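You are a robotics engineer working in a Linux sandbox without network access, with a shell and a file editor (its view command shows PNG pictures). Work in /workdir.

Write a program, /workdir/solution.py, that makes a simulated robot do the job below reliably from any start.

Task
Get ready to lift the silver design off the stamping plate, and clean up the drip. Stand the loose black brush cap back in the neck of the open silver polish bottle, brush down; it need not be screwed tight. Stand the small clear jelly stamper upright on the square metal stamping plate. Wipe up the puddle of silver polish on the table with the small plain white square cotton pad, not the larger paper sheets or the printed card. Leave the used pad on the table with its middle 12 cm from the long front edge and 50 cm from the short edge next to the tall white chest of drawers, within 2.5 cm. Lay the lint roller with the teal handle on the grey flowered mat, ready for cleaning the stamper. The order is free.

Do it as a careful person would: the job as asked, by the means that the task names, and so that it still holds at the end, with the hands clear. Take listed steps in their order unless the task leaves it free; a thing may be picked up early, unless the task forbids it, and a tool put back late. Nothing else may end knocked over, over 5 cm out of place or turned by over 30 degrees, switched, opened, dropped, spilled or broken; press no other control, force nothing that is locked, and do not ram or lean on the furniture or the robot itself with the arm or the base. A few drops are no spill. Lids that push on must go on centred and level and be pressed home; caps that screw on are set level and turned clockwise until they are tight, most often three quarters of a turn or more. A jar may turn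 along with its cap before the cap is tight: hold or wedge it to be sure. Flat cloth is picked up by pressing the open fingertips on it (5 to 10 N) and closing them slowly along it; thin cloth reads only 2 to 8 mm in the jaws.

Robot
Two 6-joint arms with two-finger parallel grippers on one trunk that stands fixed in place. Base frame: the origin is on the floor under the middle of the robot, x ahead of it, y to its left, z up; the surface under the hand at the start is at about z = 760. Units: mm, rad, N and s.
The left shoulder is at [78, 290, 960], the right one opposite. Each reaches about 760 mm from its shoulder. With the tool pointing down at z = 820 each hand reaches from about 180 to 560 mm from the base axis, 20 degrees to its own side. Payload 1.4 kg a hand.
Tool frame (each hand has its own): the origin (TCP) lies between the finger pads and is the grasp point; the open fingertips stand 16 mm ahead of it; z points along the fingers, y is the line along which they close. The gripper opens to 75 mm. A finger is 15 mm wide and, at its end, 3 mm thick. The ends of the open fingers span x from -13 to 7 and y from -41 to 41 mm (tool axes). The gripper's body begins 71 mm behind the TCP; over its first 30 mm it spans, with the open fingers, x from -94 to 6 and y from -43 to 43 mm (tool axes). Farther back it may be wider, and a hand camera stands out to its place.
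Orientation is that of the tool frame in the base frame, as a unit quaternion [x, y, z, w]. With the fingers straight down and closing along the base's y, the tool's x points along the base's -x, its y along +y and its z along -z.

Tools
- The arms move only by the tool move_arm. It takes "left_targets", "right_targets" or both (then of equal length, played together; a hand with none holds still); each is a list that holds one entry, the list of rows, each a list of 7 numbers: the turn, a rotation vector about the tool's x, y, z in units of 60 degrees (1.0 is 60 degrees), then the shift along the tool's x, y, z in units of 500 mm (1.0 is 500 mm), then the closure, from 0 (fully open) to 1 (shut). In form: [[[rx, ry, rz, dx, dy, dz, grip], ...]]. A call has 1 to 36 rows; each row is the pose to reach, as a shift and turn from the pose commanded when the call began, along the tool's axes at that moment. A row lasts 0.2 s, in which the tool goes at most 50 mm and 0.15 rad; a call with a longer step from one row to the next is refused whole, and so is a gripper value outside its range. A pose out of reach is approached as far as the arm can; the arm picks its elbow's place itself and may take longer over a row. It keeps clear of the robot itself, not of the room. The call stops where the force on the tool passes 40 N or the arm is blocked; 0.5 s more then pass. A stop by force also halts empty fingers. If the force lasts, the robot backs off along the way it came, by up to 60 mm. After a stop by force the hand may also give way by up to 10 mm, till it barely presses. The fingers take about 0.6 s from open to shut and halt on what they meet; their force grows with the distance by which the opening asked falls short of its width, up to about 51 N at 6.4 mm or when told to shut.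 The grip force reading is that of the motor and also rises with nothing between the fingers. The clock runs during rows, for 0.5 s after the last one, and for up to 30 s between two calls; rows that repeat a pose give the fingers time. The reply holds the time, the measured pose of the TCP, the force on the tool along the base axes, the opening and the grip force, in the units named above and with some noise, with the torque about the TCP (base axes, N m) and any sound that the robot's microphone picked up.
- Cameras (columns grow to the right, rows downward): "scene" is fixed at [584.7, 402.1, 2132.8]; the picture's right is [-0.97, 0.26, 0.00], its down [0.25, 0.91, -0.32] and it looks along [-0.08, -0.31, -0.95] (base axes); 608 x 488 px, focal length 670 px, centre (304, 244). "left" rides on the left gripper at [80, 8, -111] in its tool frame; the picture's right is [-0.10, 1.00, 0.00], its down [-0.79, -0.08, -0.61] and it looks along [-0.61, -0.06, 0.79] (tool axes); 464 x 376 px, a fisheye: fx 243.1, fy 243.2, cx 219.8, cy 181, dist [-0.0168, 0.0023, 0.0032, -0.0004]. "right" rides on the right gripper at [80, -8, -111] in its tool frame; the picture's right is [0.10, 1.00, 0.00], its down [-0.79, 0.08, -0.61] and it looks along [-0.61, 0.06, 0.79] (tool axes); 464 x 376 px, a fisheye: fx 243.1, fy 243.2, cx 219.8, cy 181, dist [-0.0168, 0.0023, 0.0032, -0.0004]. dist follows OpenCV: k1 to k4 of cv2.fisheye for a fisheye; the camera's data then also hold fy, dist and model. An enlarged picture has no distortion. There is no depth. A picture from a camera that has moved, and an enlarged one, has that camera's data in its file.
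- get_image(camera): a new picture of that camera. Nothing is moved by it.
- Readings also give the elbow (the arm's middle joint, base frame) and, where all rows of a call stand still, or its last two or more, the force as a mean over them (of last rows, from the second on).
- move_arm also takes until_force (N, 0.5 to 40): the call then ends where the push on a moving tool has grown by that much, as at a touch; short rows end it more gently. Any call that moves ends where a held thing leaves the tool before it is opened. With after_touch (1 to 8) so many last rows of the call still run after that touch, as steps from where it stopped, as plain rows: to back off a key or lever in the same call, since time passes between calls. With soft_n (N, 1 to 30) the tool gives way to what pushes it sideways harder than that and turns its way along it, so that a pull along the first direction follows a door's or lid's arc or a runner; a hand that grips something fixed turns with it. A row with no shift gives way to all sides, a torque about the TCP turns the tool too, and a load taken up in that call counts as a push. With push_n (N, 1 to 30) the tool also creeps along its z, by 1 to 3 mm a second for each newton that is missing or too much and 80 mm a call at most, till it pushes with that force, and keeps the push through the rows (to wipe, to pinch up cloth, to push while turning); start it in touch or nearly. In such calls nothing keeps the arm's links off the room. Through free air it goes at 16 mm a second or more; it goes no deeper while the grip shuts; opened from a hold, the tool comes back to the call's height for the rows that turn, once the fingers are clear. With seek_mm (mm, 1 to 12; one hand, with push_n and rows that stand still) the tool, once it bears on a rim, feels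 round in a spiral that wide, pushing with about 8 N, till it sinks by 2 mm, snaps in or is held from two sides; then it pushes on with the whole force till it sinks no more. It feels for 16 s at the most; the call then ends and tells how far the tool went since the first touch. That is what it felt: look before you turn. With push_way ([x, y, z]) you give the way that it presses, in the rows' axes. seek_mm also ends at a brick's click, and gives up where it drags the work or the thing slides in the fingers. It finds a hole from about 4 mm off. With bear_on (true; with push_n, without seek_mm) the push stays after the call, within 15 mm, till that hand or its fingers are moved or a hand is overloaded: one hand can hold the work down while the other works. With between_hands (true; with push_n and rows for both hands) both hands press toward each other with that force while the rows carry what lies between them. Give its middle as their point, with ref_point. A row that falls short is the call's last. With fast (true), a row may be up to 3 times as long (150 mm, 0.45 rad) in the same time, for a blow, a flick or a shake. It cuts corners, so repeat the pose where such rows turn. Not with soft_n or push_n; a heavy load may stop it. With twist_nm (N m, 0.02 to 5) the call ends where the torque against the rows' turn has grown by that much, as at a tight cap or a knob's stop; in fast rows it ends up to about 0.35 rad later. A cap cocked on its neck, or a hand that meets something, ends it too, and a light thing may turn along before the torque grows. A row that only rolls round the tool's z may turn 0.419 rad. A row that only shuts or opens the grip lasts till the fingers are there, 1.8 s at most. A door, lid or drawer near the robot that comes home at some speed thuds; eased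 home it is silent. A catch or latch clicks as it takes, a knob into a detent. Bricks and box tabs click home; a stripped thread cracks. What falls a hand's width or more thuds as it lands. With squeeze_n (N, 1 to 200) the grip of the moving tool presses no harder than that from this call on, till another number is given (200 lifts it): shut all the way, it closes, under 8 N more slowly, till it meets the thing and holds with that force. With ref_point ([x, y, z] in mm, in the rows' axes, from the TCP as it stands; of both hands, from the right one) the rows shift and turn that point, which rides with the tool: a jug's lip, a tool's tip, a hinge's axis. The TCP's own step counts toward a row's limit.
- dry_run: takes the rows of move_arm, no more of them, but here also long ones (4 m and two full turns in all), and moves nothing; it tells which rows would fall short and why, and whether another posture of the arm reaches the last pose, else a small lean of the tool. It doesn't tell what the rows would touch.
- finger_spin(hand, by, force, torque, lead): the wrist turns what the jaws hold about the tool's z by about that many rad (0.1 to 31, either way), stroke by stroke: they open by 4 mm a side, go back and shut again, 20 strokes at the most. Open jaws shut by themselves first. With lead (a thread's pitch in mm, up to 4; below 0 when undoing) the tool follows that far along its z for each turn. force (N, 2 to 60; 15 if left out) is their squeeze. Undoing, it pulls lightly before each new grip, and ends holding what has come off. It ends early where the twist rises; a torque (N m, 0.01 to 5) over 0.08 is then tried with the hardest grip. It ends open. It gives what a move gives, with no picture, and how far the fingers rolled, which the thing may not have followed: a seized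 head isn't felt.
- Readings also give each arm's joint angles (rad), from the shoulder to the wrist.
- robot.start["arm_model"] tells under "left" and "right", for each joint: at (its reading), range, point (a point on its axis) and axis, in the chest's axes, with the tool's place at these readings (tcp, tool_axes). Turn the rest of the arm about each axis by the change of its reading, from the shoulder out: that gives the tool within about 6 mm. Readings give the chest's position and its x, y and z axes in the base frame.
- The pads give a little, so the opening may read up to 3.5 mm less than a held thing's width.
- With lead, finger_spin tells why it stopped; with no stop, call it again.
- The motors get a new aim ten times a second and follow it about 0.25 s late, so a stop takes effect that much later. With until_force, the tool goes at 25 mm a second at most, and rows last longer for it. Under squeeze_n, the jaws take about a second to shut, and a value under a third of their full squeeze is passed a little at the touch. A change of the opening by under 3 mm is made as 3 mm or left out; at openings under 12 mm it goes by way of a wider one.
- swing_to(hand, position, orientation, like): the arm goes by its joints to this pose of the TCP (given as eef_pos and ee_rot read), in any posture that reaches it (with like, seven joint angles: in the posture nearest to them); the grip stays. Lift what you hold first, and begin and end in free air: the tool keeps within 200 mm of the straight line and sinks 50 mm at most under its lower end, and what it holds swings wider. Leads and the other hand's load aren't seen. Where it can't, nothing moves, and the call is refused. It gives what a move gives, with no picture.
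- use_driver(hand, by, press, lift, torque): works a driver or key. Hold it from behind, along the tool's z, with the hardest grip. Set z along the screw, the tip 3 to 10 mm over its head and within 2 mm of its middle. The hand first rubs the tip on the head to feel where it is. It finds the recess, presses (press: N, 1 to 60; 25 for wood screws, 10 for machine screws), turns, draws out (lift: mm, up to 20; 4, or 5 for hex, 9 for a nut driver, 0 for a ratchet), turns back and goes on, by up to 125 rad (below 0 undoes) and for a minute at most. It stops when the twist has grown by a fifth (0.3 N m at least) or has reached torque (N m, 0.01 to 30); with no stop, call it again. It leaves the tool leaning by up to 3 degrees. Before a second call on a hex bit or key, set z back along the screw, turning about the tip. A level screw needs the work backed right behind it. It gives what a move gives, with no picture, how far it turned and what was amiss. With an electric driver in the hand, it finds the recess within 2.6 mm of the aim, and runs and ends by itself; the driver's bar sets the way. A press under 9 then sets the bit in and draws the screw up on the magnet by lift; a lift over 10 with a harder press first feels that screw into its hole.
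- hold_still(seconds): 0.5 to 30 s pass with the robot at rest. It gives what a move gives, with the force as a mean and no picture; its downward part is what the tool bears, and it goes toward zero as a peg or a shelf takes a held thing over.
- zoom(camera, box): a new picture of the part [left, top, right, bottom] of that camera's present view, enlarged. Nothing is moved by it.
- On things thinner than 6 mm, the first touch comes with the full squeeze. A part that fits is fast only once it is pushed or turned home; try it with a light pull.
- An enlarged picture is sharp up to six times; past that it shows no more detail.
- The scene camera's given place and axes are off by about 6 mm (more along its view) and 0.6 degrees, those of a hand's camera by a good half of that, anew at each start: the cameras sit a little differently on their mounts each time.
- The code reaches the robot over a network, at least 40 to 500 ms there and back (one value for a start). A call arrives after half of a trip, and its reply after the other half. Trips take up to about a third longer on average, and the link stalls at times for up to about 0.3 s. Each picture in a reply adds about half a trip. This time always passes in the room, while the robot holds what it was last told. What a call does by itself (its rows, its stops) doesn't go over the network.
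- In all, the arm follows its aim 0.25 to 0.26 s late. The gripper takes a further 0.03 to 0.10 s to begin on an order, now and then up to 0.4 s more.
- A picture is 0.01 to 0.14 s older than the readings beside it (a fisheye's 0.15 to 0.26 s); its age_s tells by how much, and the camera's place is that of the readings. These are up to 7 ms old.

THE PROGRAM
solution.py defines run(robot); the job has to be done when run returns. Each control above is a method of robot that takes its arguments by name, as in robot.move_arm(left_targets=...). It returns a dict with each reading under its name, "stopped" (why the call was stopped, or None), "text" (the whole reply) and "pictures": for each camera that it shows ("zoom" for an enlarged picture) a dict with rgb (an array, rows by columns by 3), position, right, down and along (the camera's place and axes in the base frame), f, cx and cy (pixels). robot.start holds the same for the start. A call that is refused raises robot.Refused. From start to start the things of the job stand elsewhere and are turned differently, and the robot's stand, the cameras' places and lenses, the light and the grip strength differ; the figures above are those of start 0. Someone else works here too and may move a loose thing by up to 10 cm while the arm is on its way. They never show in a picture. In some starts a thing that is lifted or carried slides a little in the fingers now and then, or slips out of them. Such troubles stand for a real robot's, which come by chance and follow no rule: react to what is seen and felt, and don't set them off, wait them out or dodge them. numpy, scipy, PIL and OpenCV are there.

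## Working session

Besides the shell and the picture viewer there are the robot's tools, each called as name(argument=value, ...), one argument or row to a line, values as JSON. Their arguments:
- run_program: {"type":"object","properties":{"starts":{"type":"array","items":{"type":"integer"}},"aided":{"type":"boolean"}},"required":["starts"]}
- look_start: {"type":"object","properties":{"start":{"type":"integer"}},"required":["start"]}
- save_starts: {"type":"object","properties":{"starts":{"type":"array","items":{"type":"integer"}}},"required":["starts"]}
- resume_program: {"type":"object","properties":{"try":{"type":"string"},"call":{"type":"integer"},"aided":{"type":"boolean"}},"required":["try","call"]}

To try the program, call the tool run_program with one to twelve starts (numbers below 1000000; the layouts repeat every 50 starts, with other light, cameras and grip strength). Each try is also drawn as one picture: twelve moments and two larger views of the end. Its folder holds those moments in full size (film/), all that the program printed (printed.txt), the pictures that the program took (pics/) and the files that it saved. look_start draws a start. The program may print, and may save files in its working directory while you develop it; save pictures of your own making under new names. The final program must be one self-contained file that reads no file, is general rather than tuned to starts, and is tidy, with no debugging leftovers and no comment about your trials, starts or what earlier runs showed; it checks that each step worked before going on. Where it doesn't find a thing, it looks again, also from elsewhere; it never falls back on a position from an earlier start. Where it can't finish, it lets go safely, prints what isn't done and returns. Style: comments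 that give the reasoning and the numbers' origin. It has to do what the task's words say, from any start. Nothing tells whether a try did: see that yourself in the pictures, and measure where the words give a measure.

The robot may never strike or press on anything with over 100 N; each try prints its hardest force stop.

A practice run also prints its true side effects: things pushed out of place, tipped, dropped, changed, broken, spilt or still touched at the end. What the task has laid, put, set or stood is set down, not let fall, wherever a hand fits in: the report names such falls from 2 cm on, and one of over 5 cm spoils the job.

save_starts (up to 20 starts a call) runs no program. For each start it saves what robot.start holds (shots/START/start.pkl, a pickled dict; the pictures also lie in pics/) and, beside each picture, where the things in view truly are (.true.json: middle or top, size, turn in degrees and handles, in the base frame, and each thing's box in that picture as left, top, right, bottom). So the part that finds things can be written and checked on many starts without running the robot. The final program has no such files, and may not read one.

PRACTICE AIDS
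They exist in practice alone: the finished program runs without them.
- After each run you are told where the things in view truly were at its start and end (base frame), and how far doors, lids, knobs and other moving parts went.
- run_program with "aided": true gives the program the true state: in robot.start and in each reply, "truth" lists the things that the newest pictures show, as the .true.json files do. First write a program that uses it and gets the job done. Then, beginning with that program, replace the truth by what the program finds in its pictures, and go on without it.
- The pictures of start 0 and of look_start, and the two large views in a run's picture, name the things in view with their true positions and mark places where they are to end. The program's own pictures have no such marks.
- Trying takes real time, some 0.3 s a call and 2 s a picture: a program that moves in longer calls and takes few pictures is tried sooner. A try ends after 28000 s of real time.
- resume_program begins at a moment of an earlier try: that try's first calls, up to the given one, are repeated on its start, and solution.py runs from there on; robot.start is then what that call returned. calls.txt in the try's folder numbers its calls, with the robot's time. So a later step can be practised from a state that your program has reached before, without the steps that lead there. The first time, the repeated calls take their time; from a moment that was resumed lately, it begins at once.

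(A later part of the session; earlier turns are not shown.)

run_program(
  starts=[7,1,5,9,11,12],
  aided=true,
)

```text
start 7: the program ran to its end; ended at 305 s after 215 calls; force stops 0; side effects: none; picture: runs/050_start7/film.png
truly, at the start (base frame, mm): polish brush cap middle [641.0, 36.0, 770.0], turned 32.0 degrees; silver stamping polish middle [580.0, -128.0, 785.0], turned -116.0 degrees; jelly stamper middle [654.0, 167.0, 784.0], turned 163.0 degrees; penguin stamping plate middle [639.0, 62.0, 762.0], turned 127.0 degrees; cotton pad middle [400.0, -100.0, 761.0], its own corners [[369.0, -77.0, 761.0], [377.0, -131.0, 761.0], [431.0, -123.0, 761.0], [423.0, -69.0, 761.0]], 100% lying open; table front strip top [355.0, 50.0, 760.0], turned -90.0 degrees; lint roller middle [296.0, 218.0, 783.0], turned 125.0 degrees; flowered work mat middle [648.0, 50.0, 761.0], turned -90.0 degrees; sticky roll middle [267.0, 260.0, 783.0], turned to -0.0 degrees (shut 0.0, open 360.0); polish brush cap middle [555.0, -205.0, 798.0], turned -115.0 degrees; practice nail on the grey stand middle [533.0, 165.0, 778.0], turned -78.0 degrees; blue stamping polish middle [555.0, -205.0, 783.0], turned -115.0 degrees; polish brush cap middle [565.0, -265.0, 798.0], turned -101.0 degrees; practice nail on the white stand middle [540.0, 220.0, 778.0], turned -95.0 degrees; white stamping polish middle [565.0, -265.0, 783.0], turned -101.0 degrees; polish brush cap middle [625.0, -210.0, 798.0], turned -87.0 degrees
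truly, at the end (base frame, mm): polish brush cap middle [580.0, -127.0, 809.0], turned -45.0 degrees; silver stamping polish middle [579.0, -129.0, 785.0], turned -116.0 degrees; jelly stamper middle [654.0, 167.0, 784.0], turned 163.0 degrees; penguin stamping plate middle [639.0, 62.0, 762.0], turned 127.0 degrees; cotton pad middle [400.0, -100.0, 761.0], its own corners [[369.0, -77.0, 761.0], [377.0, -131.0, 761.0], [431.0, -123.0, 761.0], [423.0, -69.0, 761.0]], 100% lying open; table front strip top [355.0, 50.0, 760.0], turned -90.0 degrees; lint roller middle [296.0, 218.0, 783.0], turned 125.0 degrees; flowered work mat middle [648.0, 50.0, 761.0], turned -90.0 degrees; sticky roll middle [267.0, 260.0, 783.0], turned to -0.0 degrees (shut 0.0, open 360.0)
truly, parts that move: sticky roll turns from 0 (shut) to 360 (open) degrees: -0 at the start, -0 to -0 on the way, -0 at the end; jelly stamper head slides from 0 (shut) to 4 (open) mm: -0 at the start, -0 to -0 on the way, -0 at the end; dispenser lid turns from 0 (shut) to 125 (open) degrees: 0 at the start, 0 to 0 on the way, 0 at the end
Could not stand the brush cap in the bottle this time: the brush cap is not to be seen on the bottle
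Could not stand the brush cap in the bottle this time: the brush cap is not to be seen on the bottle
Could not stand the brush cap in the bottle this time: the brush cap is not to be seen on the bottle
Not done: stand the brush cap in the bottle
calls 215 time None real 397s goal err None

start 1: the program ran to its end; ended at 231 s after 180 calls; force stops 0; side effects: none; picture: runs/050_start1/film.png
truly, at the start (base frame, mm): polish brush cap middle [591.0, 35.0, 770.0], turned 32.0 degrees; silver stamping polish middle [506.0, 38.0, 785.0], turned 76.0 degrees; jelly stamper middle [612.0, 233.0, 784.0], turned 47.0 degrees; penguin stamping plate middle [589.0, 62.0, 762.0], turned 126.0 degrees; cotton pad middle [350.0, -100.0, 761.0], its own corners [[319.0, -77.0, 761.0], [327.0, -131.0, 761.0], [381.0, -123.0, 761.0], [373.0, -69.0, 761.0]], 100% lying open; table front strip top [305.0, 50.0, 760.0], turned -90.0 degrees; lint roller middle [381.0, 378.0, 783.0], turned -129.0 degrees; flowered work mat middle [598.0, 50.0, 761.0], turned -90.0 degrees; practice nail on the grey stand middle [483.0, 165.0, 778.0], turned -78.0 degrees; sticky roll middle [349.0, 338.0, 783.0], turned to -0.0 degrees (shut 0.0, open 360.0); practice nail on the white stand middle [490.0, 220.0, 778.0], turned -95.0 degrees; polish brush cap middle [505.0, -205.0, 798.0], turned -115.0 degrees; blue stamping polish middle [505.0, -205.0, 783.0], turned -115.0 degrees; practice nail on the pink stand middle [500.0, 305.0, 777.0], turned -86.0 degrees; practice nail on the black stand middle [550.0, 225.0, 778.0], turned -104.0 degrees; polish brush cap middle [515.0, -265.0, 798.0], turned -101.0 degrees
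truly, at the end (base frame, mm): polish brush cap middle [505.0, 35.0, 804.0], turned -25.0 degrees; silver stamping polish middle [505.0, 35.0, 785.0], turned 76.0 degrees; jelly stamper middle [612.0, 233.0, 784.0], turned 47.0 degrees; penguin stamping plate middle [589.0, 62.0, 762.0], turned 126.0 degrees; cotton pad middle [350.0, -100.0, 761.0], its own corners [[319.0, -77.0, 761.0], [327.0, -131.0, 761.0], [381.0, -123.0, 761.0], [373.0, -69.0, 761.0]], 100% lying open; table front strip top [305.0, 50.0, 760.0], turned -90.0 degrees; lint roller middle [381.0, 378.0, 783.0], turned -129.0 degrees; flowered work mat middle [598.0, 50.0, 761.0], turned -90.0 degrees; sticky roll middle [349.0, 338.0, 783.0], turned to -0.0 degrees (shut 0.0, open 360.0)
truly, parts that move: sticky roll turns from 0 (shut) to 360 (open) degrees: -0 at the start, -0 to -0 on the way, -0 at the end; jelly stamper head slides from 0 (shut) to 4 (open) mm: -0 at the start, -0 to -0 on the way, -0 at the end
All steps are done.
calls 180 time None real 236s goal err None

start 5: the program ran to its end; ended at 376 s after 340 calls; force stops 0; side effects: none; picture: runs/050_start5/film.png
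truly, at the start (base frame, mm): polish brush cap middle [591.0, 85.0, 770.0], turned 32.0 degrees; silver stamping polish middle [540.0, 19.0, 785.0], turned 115.0 degrees; jelly stamper middle [675.0, 239.0, 784.0], turned -40.0 degrees; penguin stamping plate middle [589.0, 112.0, 762.0], turned 126.0 degrees; cotton pad middle [350.0, -50.0, 761.0], its own corners [[319.0, -27.0, 761.0], [327.0, -81.0, 761.0], [381.0, -73.0, 761.0], [373.0, -19.0, 761.0]], 100% lying open; table front strip top [305.0, 100.0, 760.0], turned -90.0 degrees; lint roller middle [316.0, 223.0, 783.0], turned -168.0 degrees; flowered work mat middle [598.0, 100.0, 761.0], turned -90.0 degrees; sticky roll middle [265.0, 212.0, 783.0], turned to -0.0 degrees (shut 0.0, open 360.0); practice nail on the grey stand middle [483.0, 215.0, 778.0], turned -78.0 degrees; practice nail on the white stand middle [490.0, 270.0, 778.0], turned -95.0 degrees; polish brush cap middle [505.0, -155.0, 798.0], turned -115.0 degrees; practice nail on the pink stand middle [500.0, 355.0, 777.0], turned -86.0 degrees; practice nail on the black stand middle [550.0, 275.0, 778.0], turned -104.0 degrees; blue stamping polish middle [505.0, -155.0, 783.0], turned -115.0 degrees; polish brush cap middle [515.0, -215.0, 798.0], turned -101.0 degrees
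truly, at the end (base frame, mm): polish brush cap middle [538.0, 18.0, 804.0], turned -100.0 degrees; silver stamping polish middle [538.0, 18.0, 785.0], turned 119.0 degrees; jelly stamper middle [675.0, 239.0, 784.0], turned -40.0 degrees; penguin stamping plate middle [589.0, 112.0, 762.0], turned 127.0 degrees; cotton pad middle [350.0, -50.0, 761.0], its own corners [[319.0, -27.0, 761.0], [327.0, -81.0, 761.0], [381.0, -73.0, 761.0], [373.0, -19.0, 761.0]], 100% lying open; table front strip top [305.0, 100.0, 760.0], turned -90.0 degrees; lint roller middle [316.0, 223.0, 783.0], turned -168.0 degrees; flowered work mat middle [598.0, 100.0, 761.0], turned -90.0 degrees; sticky roll middle [265.0, 212.0, 783.0], turned to -0.0 degrees (shut 0.0, open 360.0); practice nail on the yellow stand middle [505.0, 415.0, 777.0], turned -68.0 degrees
truly, parts that move: sticky roll turns from 0 (shut) to 360 (open) degrees: -0 at the start, -0 to -0 on the way, -0 at the end; jelly stamper head slides from 0 (shut) to 4 (open) mm: -0 at the start, -0 to -0 on the way, -0 at the end; dispenser lid turns from 0 (shut) to 125 (open) degrees: 0 at the start, 0 to 0 on the way, 0 at the end
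Could not stand the brush cap in the bottle this time: the brush cap is not to be seen on the bottle
Could not stand the brush cap in the bottle this time: the brush cap is not to be seen on the bottle
All steps are done.
calls 340 time None real 420s goal err None

start 9: the program ran to its end; ended at 342 s after 234 calls; force stops 0; side effects: none; picture: runs/050_start9/film.png
truly, at the start (base frame, mm): polish brush cap middle [591.0, 35.0, 770.0], turned 32.0 degrees; silver stamping polish middle [497.0, 64.0, 785.0], turned -37.0 degrees; jelly stamper middle [633.0, 139.0, 784.0], turned -161.0 degrees; penguin stamping plate middle [589.0, 62.0, 762.0], turned 126.0 degrees; cotton pad middle [350.0, -100.0, 761.0], its own corners [[319.0, -77.0, 761.0], [327.0, -131.0, 761.0], [381.0, -123.0, 761.0], [373.0, -69.0, 761.0]], 100% lying open; table front strip top [305.0, 50.0, 760.0], turned -90.0 degrees; lint roller middle [339.0, 461.0, 783.0], turned 3.0 degrees; flowered work mat middle [598.0, 50.0, 761.0], turned -90.0 degrees; practice nail on the grey stand middle [483.0, 165.0, 778.0], turned -78.0 degrees; practice nail on the white stand middle [490.0, 220.0, 778.0], turned -95.0 degrees; practice nail on the pink stand middle [500.0, 305.0, 777.0], turned -86.0 degrees; polish brush cap middle [505.0, -205.0, 798.0], turned -115.0 degrees; practice nail on the black stand middle [550.0, 225.0, 778.0], turned -104.0 degrees; blue stamping polish middle [505.0, -205.0, 783.0], turned -115.0 degrees; practice nail on the yellow stand middle [505.0, 365.0, 777.0], turned -68.0 degrees; sticky roll middle [390.0, 463.0, 783.0], turned to -0.0 degrees (shut 0.0, open 360.0)
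truly, at the end (base frame, mm): polish brush cap middle [496.0, 61.0, 804.0], turned 103.0 degrees; silver stamping polish middle [496.0, 61.0, 785.0], turned -33.0 degrees; jelly stamper middle [633.0, 139.0, 784.0], turned -161.0 degrees; penguin stamping plate middle [589.0, 62.0, 762.0], turned 126.0 degrees; cotton pad middle [350.0, -100.0, 761.0], its own corners [[319.0, -77.0, 761.0], [327.0, -131.0, 761.0], [381.0, -123.0, 761.0], [373.0, -69.0, 761.0]], 100% lying open; table front strip top [305.0, 50.0, 760.0], turned -90.0 degrees; lint roller middle [339.0, 461.0, 783.0], turned 3.0 degrees; flowered work mat middle [598.0, 50.0, 761.0], turned -90.0 degrees; sticky roll middle [390.0, 463.0, 783.0], turned to -0.0 degrees (shut 0.0, open 360.0)
truly, parts that move: sticky roll turns from 0 (shut) to 360 (open) degrees: -0 at the start, -0 to -0 on the way, -0 at the end; jelly stamper head slides from 0 (shut) to 4 (open) mm: -0 at the start, -0 to -0 on the way, -0 at the end
Could not stand the brush cap in the bottle this time: the brush cap is not to be seen on the bottle
All steps are done.
calls 234 time None real 359s goal err None

start 11: the program ran to its end; ended at 372 s after 226 calls; force stops 0; side effects: none; picture: runs/050_start11/film.png
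truly, at the start (base frame, mm): polish brush cap middle [591.0, 85.0, 770.0], turned 32.0 degrees; silver stamping polish middle [473.0, 1.0, 785.0], turned -4.0 degrees; jelly stamper middle [687.0, 254.0, 784.0], turned 119.0 degrees; penguin stamping plate middle [589.0, 112.0, 762.0], turned 126.0 degrees; cotton pad middle [350.0, -50.0, 761.0], its own corners [[319.0, -27.0, 761.0], [327.0, -81.0, 761.0], [381.0, -73.0, 761.0], [373.0, -19.0, 761.0]], 100% lying open; table front strip top [305.0, 100.0, 760.0], turned -90.0 degrees; lint roller middle [274.0, 499.0, 783.0], turned -155.0 degrees; flowered work mat middle [598.0, 100.0, 761.0], turned -90.0 degrees; practice nail on the grey stand middle [483.0, 215.0, 778.0], turned -78.0 degrees; practice nail on the white stand middle [490.0, 270.0, 778.0], turned -95.0 degrees; polish brush cap middle [505.0, -155.0, 798.0], turned -115.0 degrees; practice nail on the pink stand middle [500.0, 355.0, 777.0], turned -86.0 degrees; blue stamping polish middle [505.0, -155.0, 783.0], turned -115.0 degrees; sticky roll middle [227.0, 477.0, 783.0], turned to -0.0 degrees (shut 0.0, open 360.0); polish brush cap middle [515.0, -215.0, 798.0], turned -101.0 degrees; practice nail on the black stand middle [550.0, 275.0, 778.0], turned -104.0 degrees
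truly, at the end (base frame, mm): polish brush cap middle [474.0, 0.0, 804.0], turned -107.0 degrees; silver stamping polish middle [474.0, 0.0, 785.0], turned -7.0 degrees; jelly stamper middle [687.0, 254.0, 784.0], turned 119.0 degrees; penguin stamping plate middle [589.0, 112.0, 762.0], turned 127.0 degrees; cotton pad middle [350.0, -50.0, 761.0], its own corners [[319.0, -27.0, 761.0], [327.0, -81.0, 761.0], [381.0, -73.0, 761.0], [373.0, -19.0, 761.0]], 100% lying open; table front strip top [305.0, 100.0, 760.0], turned -90.0 degrees; lint roller middle [274.0, 499.0, 783.0], turned -155.0 degrees; flowered work mat middle [598.0, 100.0, 761.0], turned -90.0 degrees; sticky roll middle [227.0, 477.0, 783.0], turned to -0.0 degrees (shut 0.0, open 360.0); practice nail on the yellow stand middle [505.0, 415.0, 777.0], turned -68.0 degrees
truly, parts that move: sticky roll turns from 0 (shut) to 360 (open) degrees: -0 at the start, -0 to -0 on the way, -0 at the end; jelly stamper head slides from 0 (shut) to 4 (open) mm: -0 at the start, -0 to -0 on the way, -0 at the end
All steps are done.
calls 226 time None real 342s goal err None

start 12: the program ran to its end; ended at 277 s after 224 calls; force stops 0; side effects: none; picture: runs/050_start12/film.png
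truly, at the start (base frame, mm): polish brush cap middle [591.0, 85.0, 770.0], turned 32.0 degrees; silver stamping polish middle [474.0, -15.0, 785.0], turned -168.0 degrees; jelly stamper middle [624.0, 281.0, 784.0], turned 30.0 degrees; penguin stamping plate middle [589.0, 112.0, 762.0], turned 126.0 degrees; cotton pad middle [350.0, -50.0, 761.0], its own corners [[319.0, -27.0, 761.0], [327.0, -81.0, 761.0], [381.0, -73.0, 761.0], [373.0, -19.0, 761.0]], 100% lying open; table front strip top [305.0, 100.0, 760.0], turned -90.0 degrees; lint roller middle [307.0, 294.0, 783.0], turned -42.0 degrees; flowered work mat middle [598.0, 100.0, 761.0], turned -90.0 degrees; sticky roll middle [345.0, 260.0, 783.0], turned to -0.0 degrees (shut 0.0, open 360.0); practice nail on the grey stand middle [483.0, 215.0, 778.0], turned -78.0 degrees; polish brush cap middle [505.0, -155.0, 798.0], turned -115.0 degrees; practice nail on the white stand middle [490.0, 270.0, 778.0], turned -95.0 degrees; blue stamping polish middle [505.0, -155.0, 783.0], turned -115.0 degrees; polish brush cap middle [515.0, -215.0, 798.0], turned -101.0 degrees; practice nail on the pink stand middle [500.0, 355.0, 777.0], turned -86.0 degrees; practice nail on the black stand middle [550.0, 275.0, 778.0], turned -104.0 degrees
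truly, at the end (base frame, mm): polish brush cap middle [475.0, -16.0, 804.0], turned -96.0 degrees; silver stamping polish middle [475.0, -16.0, 785.0], turned -171.0 degrees; jelly stamper middle [624.0, 281.0, 784.0], turned 30.0 degrees; penguin stamping plate middle [589.0, 112.0, 762.0], turned 127.0 degrees; cotton pad middle [350.0, -50.0, 761.0], its own corners [[319.0, -27.0, 761.0], [327.0, -81.0, 761.0], [381.0, -73.0, 761.0], [373.0, -19.0, 761.0]], 100% lying open; table front strip top [305.0, 100.0, 760.0], turned -90.0 degrees; lint roller middle [307.0, 294.0, 783.0], turned -42.0 degrees; flowered work mat middle [598.0, 100.0, 761.0], turned -90.0 degrees; sticky roll middle [345.0, 260.0, 783.0], turned to -0.0 degrees (shut 0.0, open 360.0)
truly, parts that move: sticky roll turns from 0 (shut) to 360 (open) degrees: -0 at the start, -0 to -0 on the way, -0 at the end; jelly stamper head slides from 0 (shut) to 4 (open) mm: -0 at the start, -0 to -0 on the way, -0 at the end
All steps are done.
calls 224 time None real 293s goal err None
```

```bash
cd /workdir; cat opts.json; wc -l src/*.py; for s in 5 7 9; do echo "== $s"; grep -E "FORCED|LEAN|CAPPINCH|HOVER|Could not|not to be seen" runs/050_start$s/log.txt | cut -c1-220; done
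```

```text
{"tries":4,"force":2.2,"skip":["stamper_stands","roller_lies","is_wiped","pad_lies"]}
  312 src/a_core.py
  125 src/b_outline.py
  302 src/c_arm.py
   98 src/d_plan.py
  229 src/e_things.py
  135 src/f_survey.py
  437 src/g_errand.py
  331 src/h_job.py
 1969 total
== 5
[126]  HOVER 61 after 11 at [0.6 0.3 2.5] true [  1.   0. 842.] tilt 1 bottle [540.0, 19.0, 785.0]
[202]  HOVER 32 after 24 at [0.6 0.5 2.6] true [  0.   0. 813.] tilt 2 bottle [540.0, 19.0, 785.0]
[202] FORCED [2.2 0.1]
[210]  LEAN [10.8  8.6] q 0.74 true [  2.   1. 809.] tilt 21 bottle [540.0, 19.0, 785.0]
[232] CAPPINCH left cost 0.1 [10.8  8.6]
[242] Could not stand the brush cap in the bottle this time: the brush cap is not to be seen on the bottle
[261] CAPPINCH left cost 0.1 [10.8  8.6]
[268]  LEAN [ 7.6 10.8] q 0.44 true [  2.   1. 809.] tilt 21 bottle [540.0, 19.0, 785.0]
[292] Could not stand the brush cap in the bottle this time: the brush cap is not to be seen on the bottle
[311] CAPPINCH left cost 0.1 [ 7.6 10.8]
[318]  LEAN [-3.6 -0.4] q 0.42 true [  0.   0. 804.] tilt 0 bottle [538.0, 18.0, 785.0]
== 7
[99]  HOVER 61 after 5 at [-0.   0.5  5.5] true [  1.   2. 843.] tilt 3 bottle [580.0, -128.0, 785.0]
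[122]  HOVER 32 after 5 at [-0.1 -0.2  3.6] true [ -2.   1. 812.] tilt 5 bottle [579.0, -129.0, 785.0]
[122] FORCED [ 2.1 -0.7]
[130]  LEAN [11.1  9.6] q 0.72 true [  1.   2. 809.] tilt 22 bottle [579.0, -129.0, 785.0]
[146] CAPPINCH right cost 0.4 [11.1  9.6]
[156] Could not stand the brush cap in the bottle this time: the brush cap is not to be seen on the bottle
[169] CAPPINCH right cost 0.4 [11.1  9.6]
[179] Could not stand the brush cap in the bottle this time: the brush cap is not to be seen on the bottle
[192] CAPPINCH right cost 0.4 [11.1  9.6]
[202] Could not stand the brush cap in the bottle this time: the brush cap is not to be seen on the bottle
== 9
[124]  HOVER 61 after 12 at [ 0.4 -0.3  4.5] true [  1.   1. 844.] tilt 2 bottle [497.0, 64.0, 785.0]
[155]  HOVER 32 after 8 at [0.  0.5 7.6] true [  0.   0. 819.] tilt 3 bottle [497.0, 64.0, 785.0]
[155] FORCED [0.5 2.1]
[163]  LEAN [ 3.3 11.4] q 0.80 true [  0.   2. 808.] tilt 22 bottle [497.0, 64.0, 785.0]
[177] CAPPINCH left cost 0.1 [ 3.3 11.4]
[184]  LEAN [-1.8 14.7] q 0.51 true [  0.   2. 808.] tilt 22 bottle [497.0, 64.0, 785.0]
[202] Could not stand the brush cap in the bottle this time: the brush cap is not to be seen on the bottle
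[213] CAPPINCH left cost 0.1 [-1.8 14.7]
[220]  LEAN [-1.2 -3.6] q 0.49 true [  0.   0. 804.] tilt 0 bottle [496.0, 61.0, 785.0]
```

```bash
cd /workdir; cat src/h_job.py
```

```text
# ---------------------------------------------------------------- wiping

class PadSlide:
    """Slides the pad over the table under the fingertips, along the first route that an arm can do.

    A route is a list of stops: x, y, and within how many mm. The pace is 25 mm a second; slower,
    the pad soaks up no more, and only pushes what it cannot hold ahead of it as one bead.
    """

    OPENING, PUSH, STEP = 24.0, 1, 5.0  # the joints' friction adds some newtons to the push

    def __init__(self, arms, survey, routes):
        self.x, self.pressing = survey[PAD], False
        for self.stops in routes:
            self.cost, self.R, self.arm = min((self.plan(arm, survey) for arm in arms), key=lambda plan: plan[0])
            if np.isfinite(self.cost):
                return
        raise Trouble("neither arm can slide the pad along its way")

    def plan(self, arm, survey):
        """The hand keeps its axes all the way, and a centimetre of reach in hand for its corrections."""
        places = lifted(np.array([self.x[:2]] + [stop[:2] for stop in self.stops]), PAD.z + FINGER[3, 2])
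        azimuth = np.radians(np.arange(-120, 121, 5.0))
        R, cost = leaning(azimuth, 0.0), (azimuth + 0.96 * arm.sign) ** 2  # this way the camera also sees the mat
        for p in polyline(places, 3):
            p = np.tile(p, (len(R), 1))
            cost += stretch(arm, p, R) + crowding(arm, p, R, self.OPENING, survey.obstacles())
            cost[arm.solve(p, R)[1] < 10] = np.inf
        return cost.min(), R[cost.argmin()], arm

    def over(self, height):
        return lifted(self.x, PAD.z + FINGER[3, 2] + height), self.R

    def run(self):
        self.arm.swing([self.arm.aside(300, 400, 0.5), self.arm.solve(*self.over(130))[0]], opening=self.OPENING)
        self.press()
        while self.stops:
            *stop, within = self.stops[0]
            self.slide(stop, within)
            self.stops = self.stops[1:]

    def press(self):
        arm = self.arm
        arm.swing([arm.solve(*self.over(60))[0]], opening=self.OPENING)
        arm.locate()
        for height, reach in ((22, 12), (4, 6)):
            self.x = sight(arm, PAD, self.x, reach)
            arm.approach(*self.over(height))
        self.pressing = True
        arm.play([arm.aim] * 8, push_n=self.PUSH)

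    def slide(self, stop, within):
        """The joints' friction and the pad's slip take up a part of each go, so each is checked by sight."""
        arm = self.arm
        for _ in range(8):
            way, before = lifted(stop - self.x[:2], 0.0), arm.pose()[0]
            if np.linalg.norm(way) < within:
                return
            arm.glide(before + way, self.STEP, push_n=self.PUSH)
            arm.locate()
            here = arm.pose()[0]
            self.x = sight(arm, PAD, self.x + at_height(here - before, 0), 10)
            if np.linalg.norm(here[:2] - self.x[:2]) > 14:  # the fingers have slid toward its edge
                self.release()
                self.press()
        if np.linalg.norm(stop - self.x[:2]) > within + 10:
            raise Trouble("the pad does not follow the fingers")

    def clings(self, pressed):
        """Whether the pad is still where the camera saw it under the fingers, not on the table."""
        view = self.arm.picture()
        return PAD.fit(view.placed(pressed.C, pressed.R), self.x, 5)[1] > PAD.fit(view, self.x, 10)[1]

    def release(self):
        """Takes the sideways pull off, lest the hand flick the pad, and lifts.

        A wet pad can cling to the fingertips; then they are spread farther before the next lift.
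        """
        arm = self.arm
        for opening in (32, 50, OPEN) if self.pressing else ():
            p, R = arm.forward(arm.joints())
            arm.play(arm.rows([arm.inverse(at_height(p, arm.aim[0][2]), R)[0]], 8))
            arm.jaws(opening)
            pressed = arm.camera()
            for _ in range(3):  # the aim has crept down by an unknown way
                if arm.camera().C[2] < pressed.C[2] + 12:
                    arm.glide(arm.pose()[0] + 18 * UP, 4)
            arm.locate()
            if not self.clings(pressed):
                break
            arm.glide(self.over(2)[0], 4)
        if self.pressing:
            arm.rise(30)
            arm.swing([arm.inverse(*arm.aim)[0]])
        self.pressing = False


# ---------------------------------------------------------------- the job

class Job:
    """Looks, does the first step that is still open, and looks again, till all are done."""

    TRIES = 4
    FROM_FRONT, FROM_SIDE = 120.0, 500.0  # the pad's place

    def __init__(self, robot):
        self.robot = robot
        self.arms = [Arm(robot, side) for side in ("right", "left")]
        for arm in self.arms:
            for y in (470, 400, 330):  # over the plain table the fingers' outlines are clear
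                arm.swing([arm.aside(300, y, 0.6)])
                if arm.find_fingers():
                    break
            arm.park()
        self.mat = thrice(lambda: Mat(SceneCamera(robot)))
        for arm in self.arms:
            self.calibrate(arm)
        self.survey = self.pad_goal = self.lean = None
        self.left = {}
        self.wipes = 0

    def calibrate(self, arm):
        """Sees the mat in postures as different as those that the steps will need."""
        arm.mat = self.mat
        for x, y, z, lean, roll in ((-130, 90, 900, 0.25, 0), (-60, 60, 880, 0.55, 1.5), (-60, 60, 880, 0.55, -1.5),
                                    (-30, 40, 880, 0.75, 0)):
            p = at_height(self.mat.centre + [x, -arm.sign * y, 0], z)
            q, spare = arm.solve(p, leaning(np.arctan2(*(p - arm.shoulder)[1::-1]), lean) @ turn(2, roll))
            if spare > 3:
                arm.swing([q])
                arm.locate()
        arm.park()

    # -- finding

    def other_plans(self):
        yield self.survey.around()
        yield from self.hand_plans(0.6)

    def hand_plans(self, step):
        """The parts of the table that each hand can get over."""
        for arm in self.arms[::-1]:
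            plans = []
            for x, y, lean in ((-290, 380, 0), (-290, 130, 0), (-130, 100, 0.35), (-130, 300, 0.35)):
                p = at_height(self.mat.centre + [x, -arm.sign * y, 0], 960)
                out = unit((p - arm.shoulder) * [1, 1, 0])
                R = leaning(np.arctan2(out[1], out[0]), lean)
                if np.isfinite(stretch(arm, p, R)):
                    arm.swing([arm.solve(p, R)[0]], opening=OPEN)
                    centre = at_height(p + 250 * lean * out, MAT_Z)
                    plans.append(Plan([arm.locate() or arm.picture()], centre, (190, 190), step))
            arm.park()
            yield from plans

    def need(self, *shapes):
        plans = self.other_plans()
        while missing := [shape for shape in shapes if self.survey[shape] is None]:
            plan = next(plans, None)
            if plan is None:
                raise Trouble(f"{missing[0].name} is nowhere to be seen")
            for shape in missing:
                self.survey.seek(shape, plan)

    def find_pad_goal(self):
        """Measures from the table's edges. The chest of drawers is on the robot's right.

        That corner is beyond the scene camera's picture, so the right hand looks at it, from where
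        it also sees the mat and thus knows its own place. It looks at the front edge, too, where
        the robot's stand hides that from the scene camera.
        """
        if self.pad_goal is not None:
            return self.pad_goal
        arm, scene, back = self.arms[0], [self.mat.scene.picture()], heading(np.pi)
        x = self.mat.centre[0] - 220
        front = (table_edge(scene, np.array([x, -250, TABLE_Z]), back, 200)
                 or table_edge(scene, np.array([x, -520, TABLE_Z]), back, 80))
        goal = None
        try:
            for dx, dy, z, lean in ((-230, -430, 1000, 0.15), (-260, -480, 1020, 0.2), (-280, -400, 1060, 0.25)):
                p = at_height(self.mat.centre + [dx, dy, 0], z)
                arm.swing([arm.aside(300, 400, 0.5), arm.solve(p, leaning(-0.4, lean))[0]], opening=OPEN)
                self.robot.hold_still(seconds=0.5)
                picture = arm.picture()
                located = self.mat.locate(picture, 12) or self.mat.locate(picture, 36)
                hand = [located or picture]
                point, out = front or table_edge(hand, np.array([x, -560, TABLE_Z]), back, 60) or (None, None)
                if point is None:
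                    continue
                right = np.cross(UP, out)
                side = table_edge(hand, point - 40 * out + (-500 - point[1]) / right[1] * right, right, 21)
                if side is not None:
                    goal = point - self.FROM_FRONT * out + ((side[0] - point) @ right - self.FROM_SIDE) * right
                    if located:
                        break
        finally:
            arm.park()
        if goal is None:
            raise Trouble("the table's corner is not to be seen")
        self.pad_goal = goal[:2]
        return self.pad_goal

    # -- the steps, and how each is seen to be done

    def perform(self, action):
        try:
            action.run()
        finally:
            with contextlib.suppress(Trouble):
                action.release()
            action.arm.withdraw()

    def cap_is_in(self):
        return self.survey[CAPPED] is not None and np.linalg.norm(self.lean) < STRAIGHT

    def put_cap_in(self):
        apart = self.survey[CAP] is not None and self.survey[BOTTLE] is not None
        if self.lean is None or apart:
            self.need(CAP, BOTTLE)
            action = CapErrand(self.arms, self.survey)
        else:
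            action = CapPinch(self.arms, self.survey, self.left[CAPPED], self.lean)
        try:
            self.perform(action)
        finally:
            if action.lean is not None:
                self.left[CAPPED], self.lean = action.bottle, action.lean

    def stamper_stands(self):
        stamper, plate = self.survey[STAMPER], self.survey[PLATE]
        return stamper is not None and plate is not None and np.linalg.norm(stamper - plate[:2]) < 12

    def stand_stamper(self):
        self.need(STAMPER, PLATE)
        if not self.stamper_stands():
            self.left[STAMPER] = self.survey[PLATE]
            self.perform(StamperErrand(self.arms, self.survey))

    def roller_lies(self):
        x = self.survey[ROLLER]
        return x is not None and self.survey.on_mat(lifted(x, MAT_Z) + np.outer([-60, 95], heading(x[2])), 0).all()

    def lay_roller(self):
        self.need(ROLLER)
        if not self.roller_lies():
            self.perform(RollerErrand(self.arms, self.survey))

    def is_wiped(self):
        """The pad is full with about four fifths of the puddle's 1100 mm²; the rest can only be thinned out."""
        left = sum(map(len, self.survey.puddles(self.survey.wide)))
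        return self.wipes > 0 and left < (150 if self.wipes == 1 else 350)

    def find_puddle(self):
        for plan in itertools.chain([self.survey.wide], self.hand_plans(1.0)):
            for puddle in self.survey.puddles(plan):
                return puddle.mean(0)
        raise Trouble("the puddle is nowhere to be seen")

    def wipe(self):
        """Round the puddle, then through it in one straight stroke that goes on to the pad's place.

        What the pad cannot hold would be left as a bead where the stroke turns or ends; a long
        stroke rubs it out. The lane leaves room for half the puddle and half the pad's diagonal.
        """
        self.need(PAD)
        goal, middle = (*self.find_pad_goal(), 6), self.find_puddle()
        axes = -turn(2, self.mat.yaw)[:2, :2].T  # away from the mat, and to the right

        def stop(aside, along, within):
            return (*(middle[:2] + [aside, along] @ axes), within)

        pad, place = ((np.array(p[:2]) - middle[:2]) @ axes.T for p in (self.survey[PAD], goal))
        lane = [stop(68, along, 12) for along in (62, -62) if along < pad[1] + 30]
        slant = np.clip(place[0] / max(place[1], 1), -0.25, 0.25)
        strokes = [[stop(-62 * s, -62, 5), stop(far * s, far, 35), goal] for s, far in ((slant, 200), (0, 150))]
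        strokes += [[stop(0, -62, 5), stop(0, far, 20)] for far in (200, 150, 100)]  # for the other arm to go on
        slide = PadSlide(self.arms, self.survey, [lane + stroke for stroke in strokes])
        to_come = len(slide.stops) - len(lane) - 1
        try:
            self.slide_pad(slide)
        finally:
            self.wipes += len(slide.stops) <= to_come

    def pad_lies(self):
        """Of the 25 mm allowed, 8 are kept for the errors of measuring."""
        pad = self.survey[PAD]
        return pad is not None and self.pad_goal is not None and np.linalg.norm(pad[:2] - self.pad_goal) < 17

    def leave_pad(self):
        """Where no arm reaches both the pad and its place, one brings it half way for the other."""
        self.need(PAD)
        goal = self.find_pad_goal()
        if not self.pad_lies():
            half_way = (goal + self.survey[PAD][:2]) / 2
            self.slide_pad(PadSlide(self.arms, self.survey, [[(*goal, 6)], [(*half_way, 15)]]))

    def slide_pad(self, slide):
        try:
            self.perform(slide)
        finally:
            self.left[PAD] = slide.x

    def work(self):
        """Returns the steps that are not done. The cap is first, since it lies against the plate."""
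        steps = {"stand the brush cap in the bottle": (self.cap_is_in, self.put_cap_in),
                 "stand the stamper on the plate": (self.stamper_stands, self.stand_stamper),
                 "lay the lint roller on the mat": (self.roller_lies, self.lay_roller),
                 "wipe up the puddle": (self.is_wiped, self.wipe),
                 "leave the pad at its place": (self.pad_lies, self.leave_pad)}
        tries = dict.fromkeys(steps, 0)
        while True:
            self.survey = thrice(lambda: Survey(self.mat, self.left))
            undone = [name for name, (done, _) in steps.items() if not done()]
            name = min(undone, key=lambda name: tries[name] // 2, default=None)  # after two tries, others go first
            if name is None or tries[name] >= self.TRIES:
                return undone
            tries[name] += 1
            try:
                steps[name][1]()
            except (Trouble, self.robot.Refused) as trouble:
                print(f"Could not {name} this time: {trouble}")


def run(robot):
    try:
        undone = Job(robot).work()
    except (Trouble, robot.Refused) as trouble:
        print(f"The job is not done: {trouble}")
        return
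    print("Not done: " + "; ".join(undone) if undone else "All steps are done.")
```

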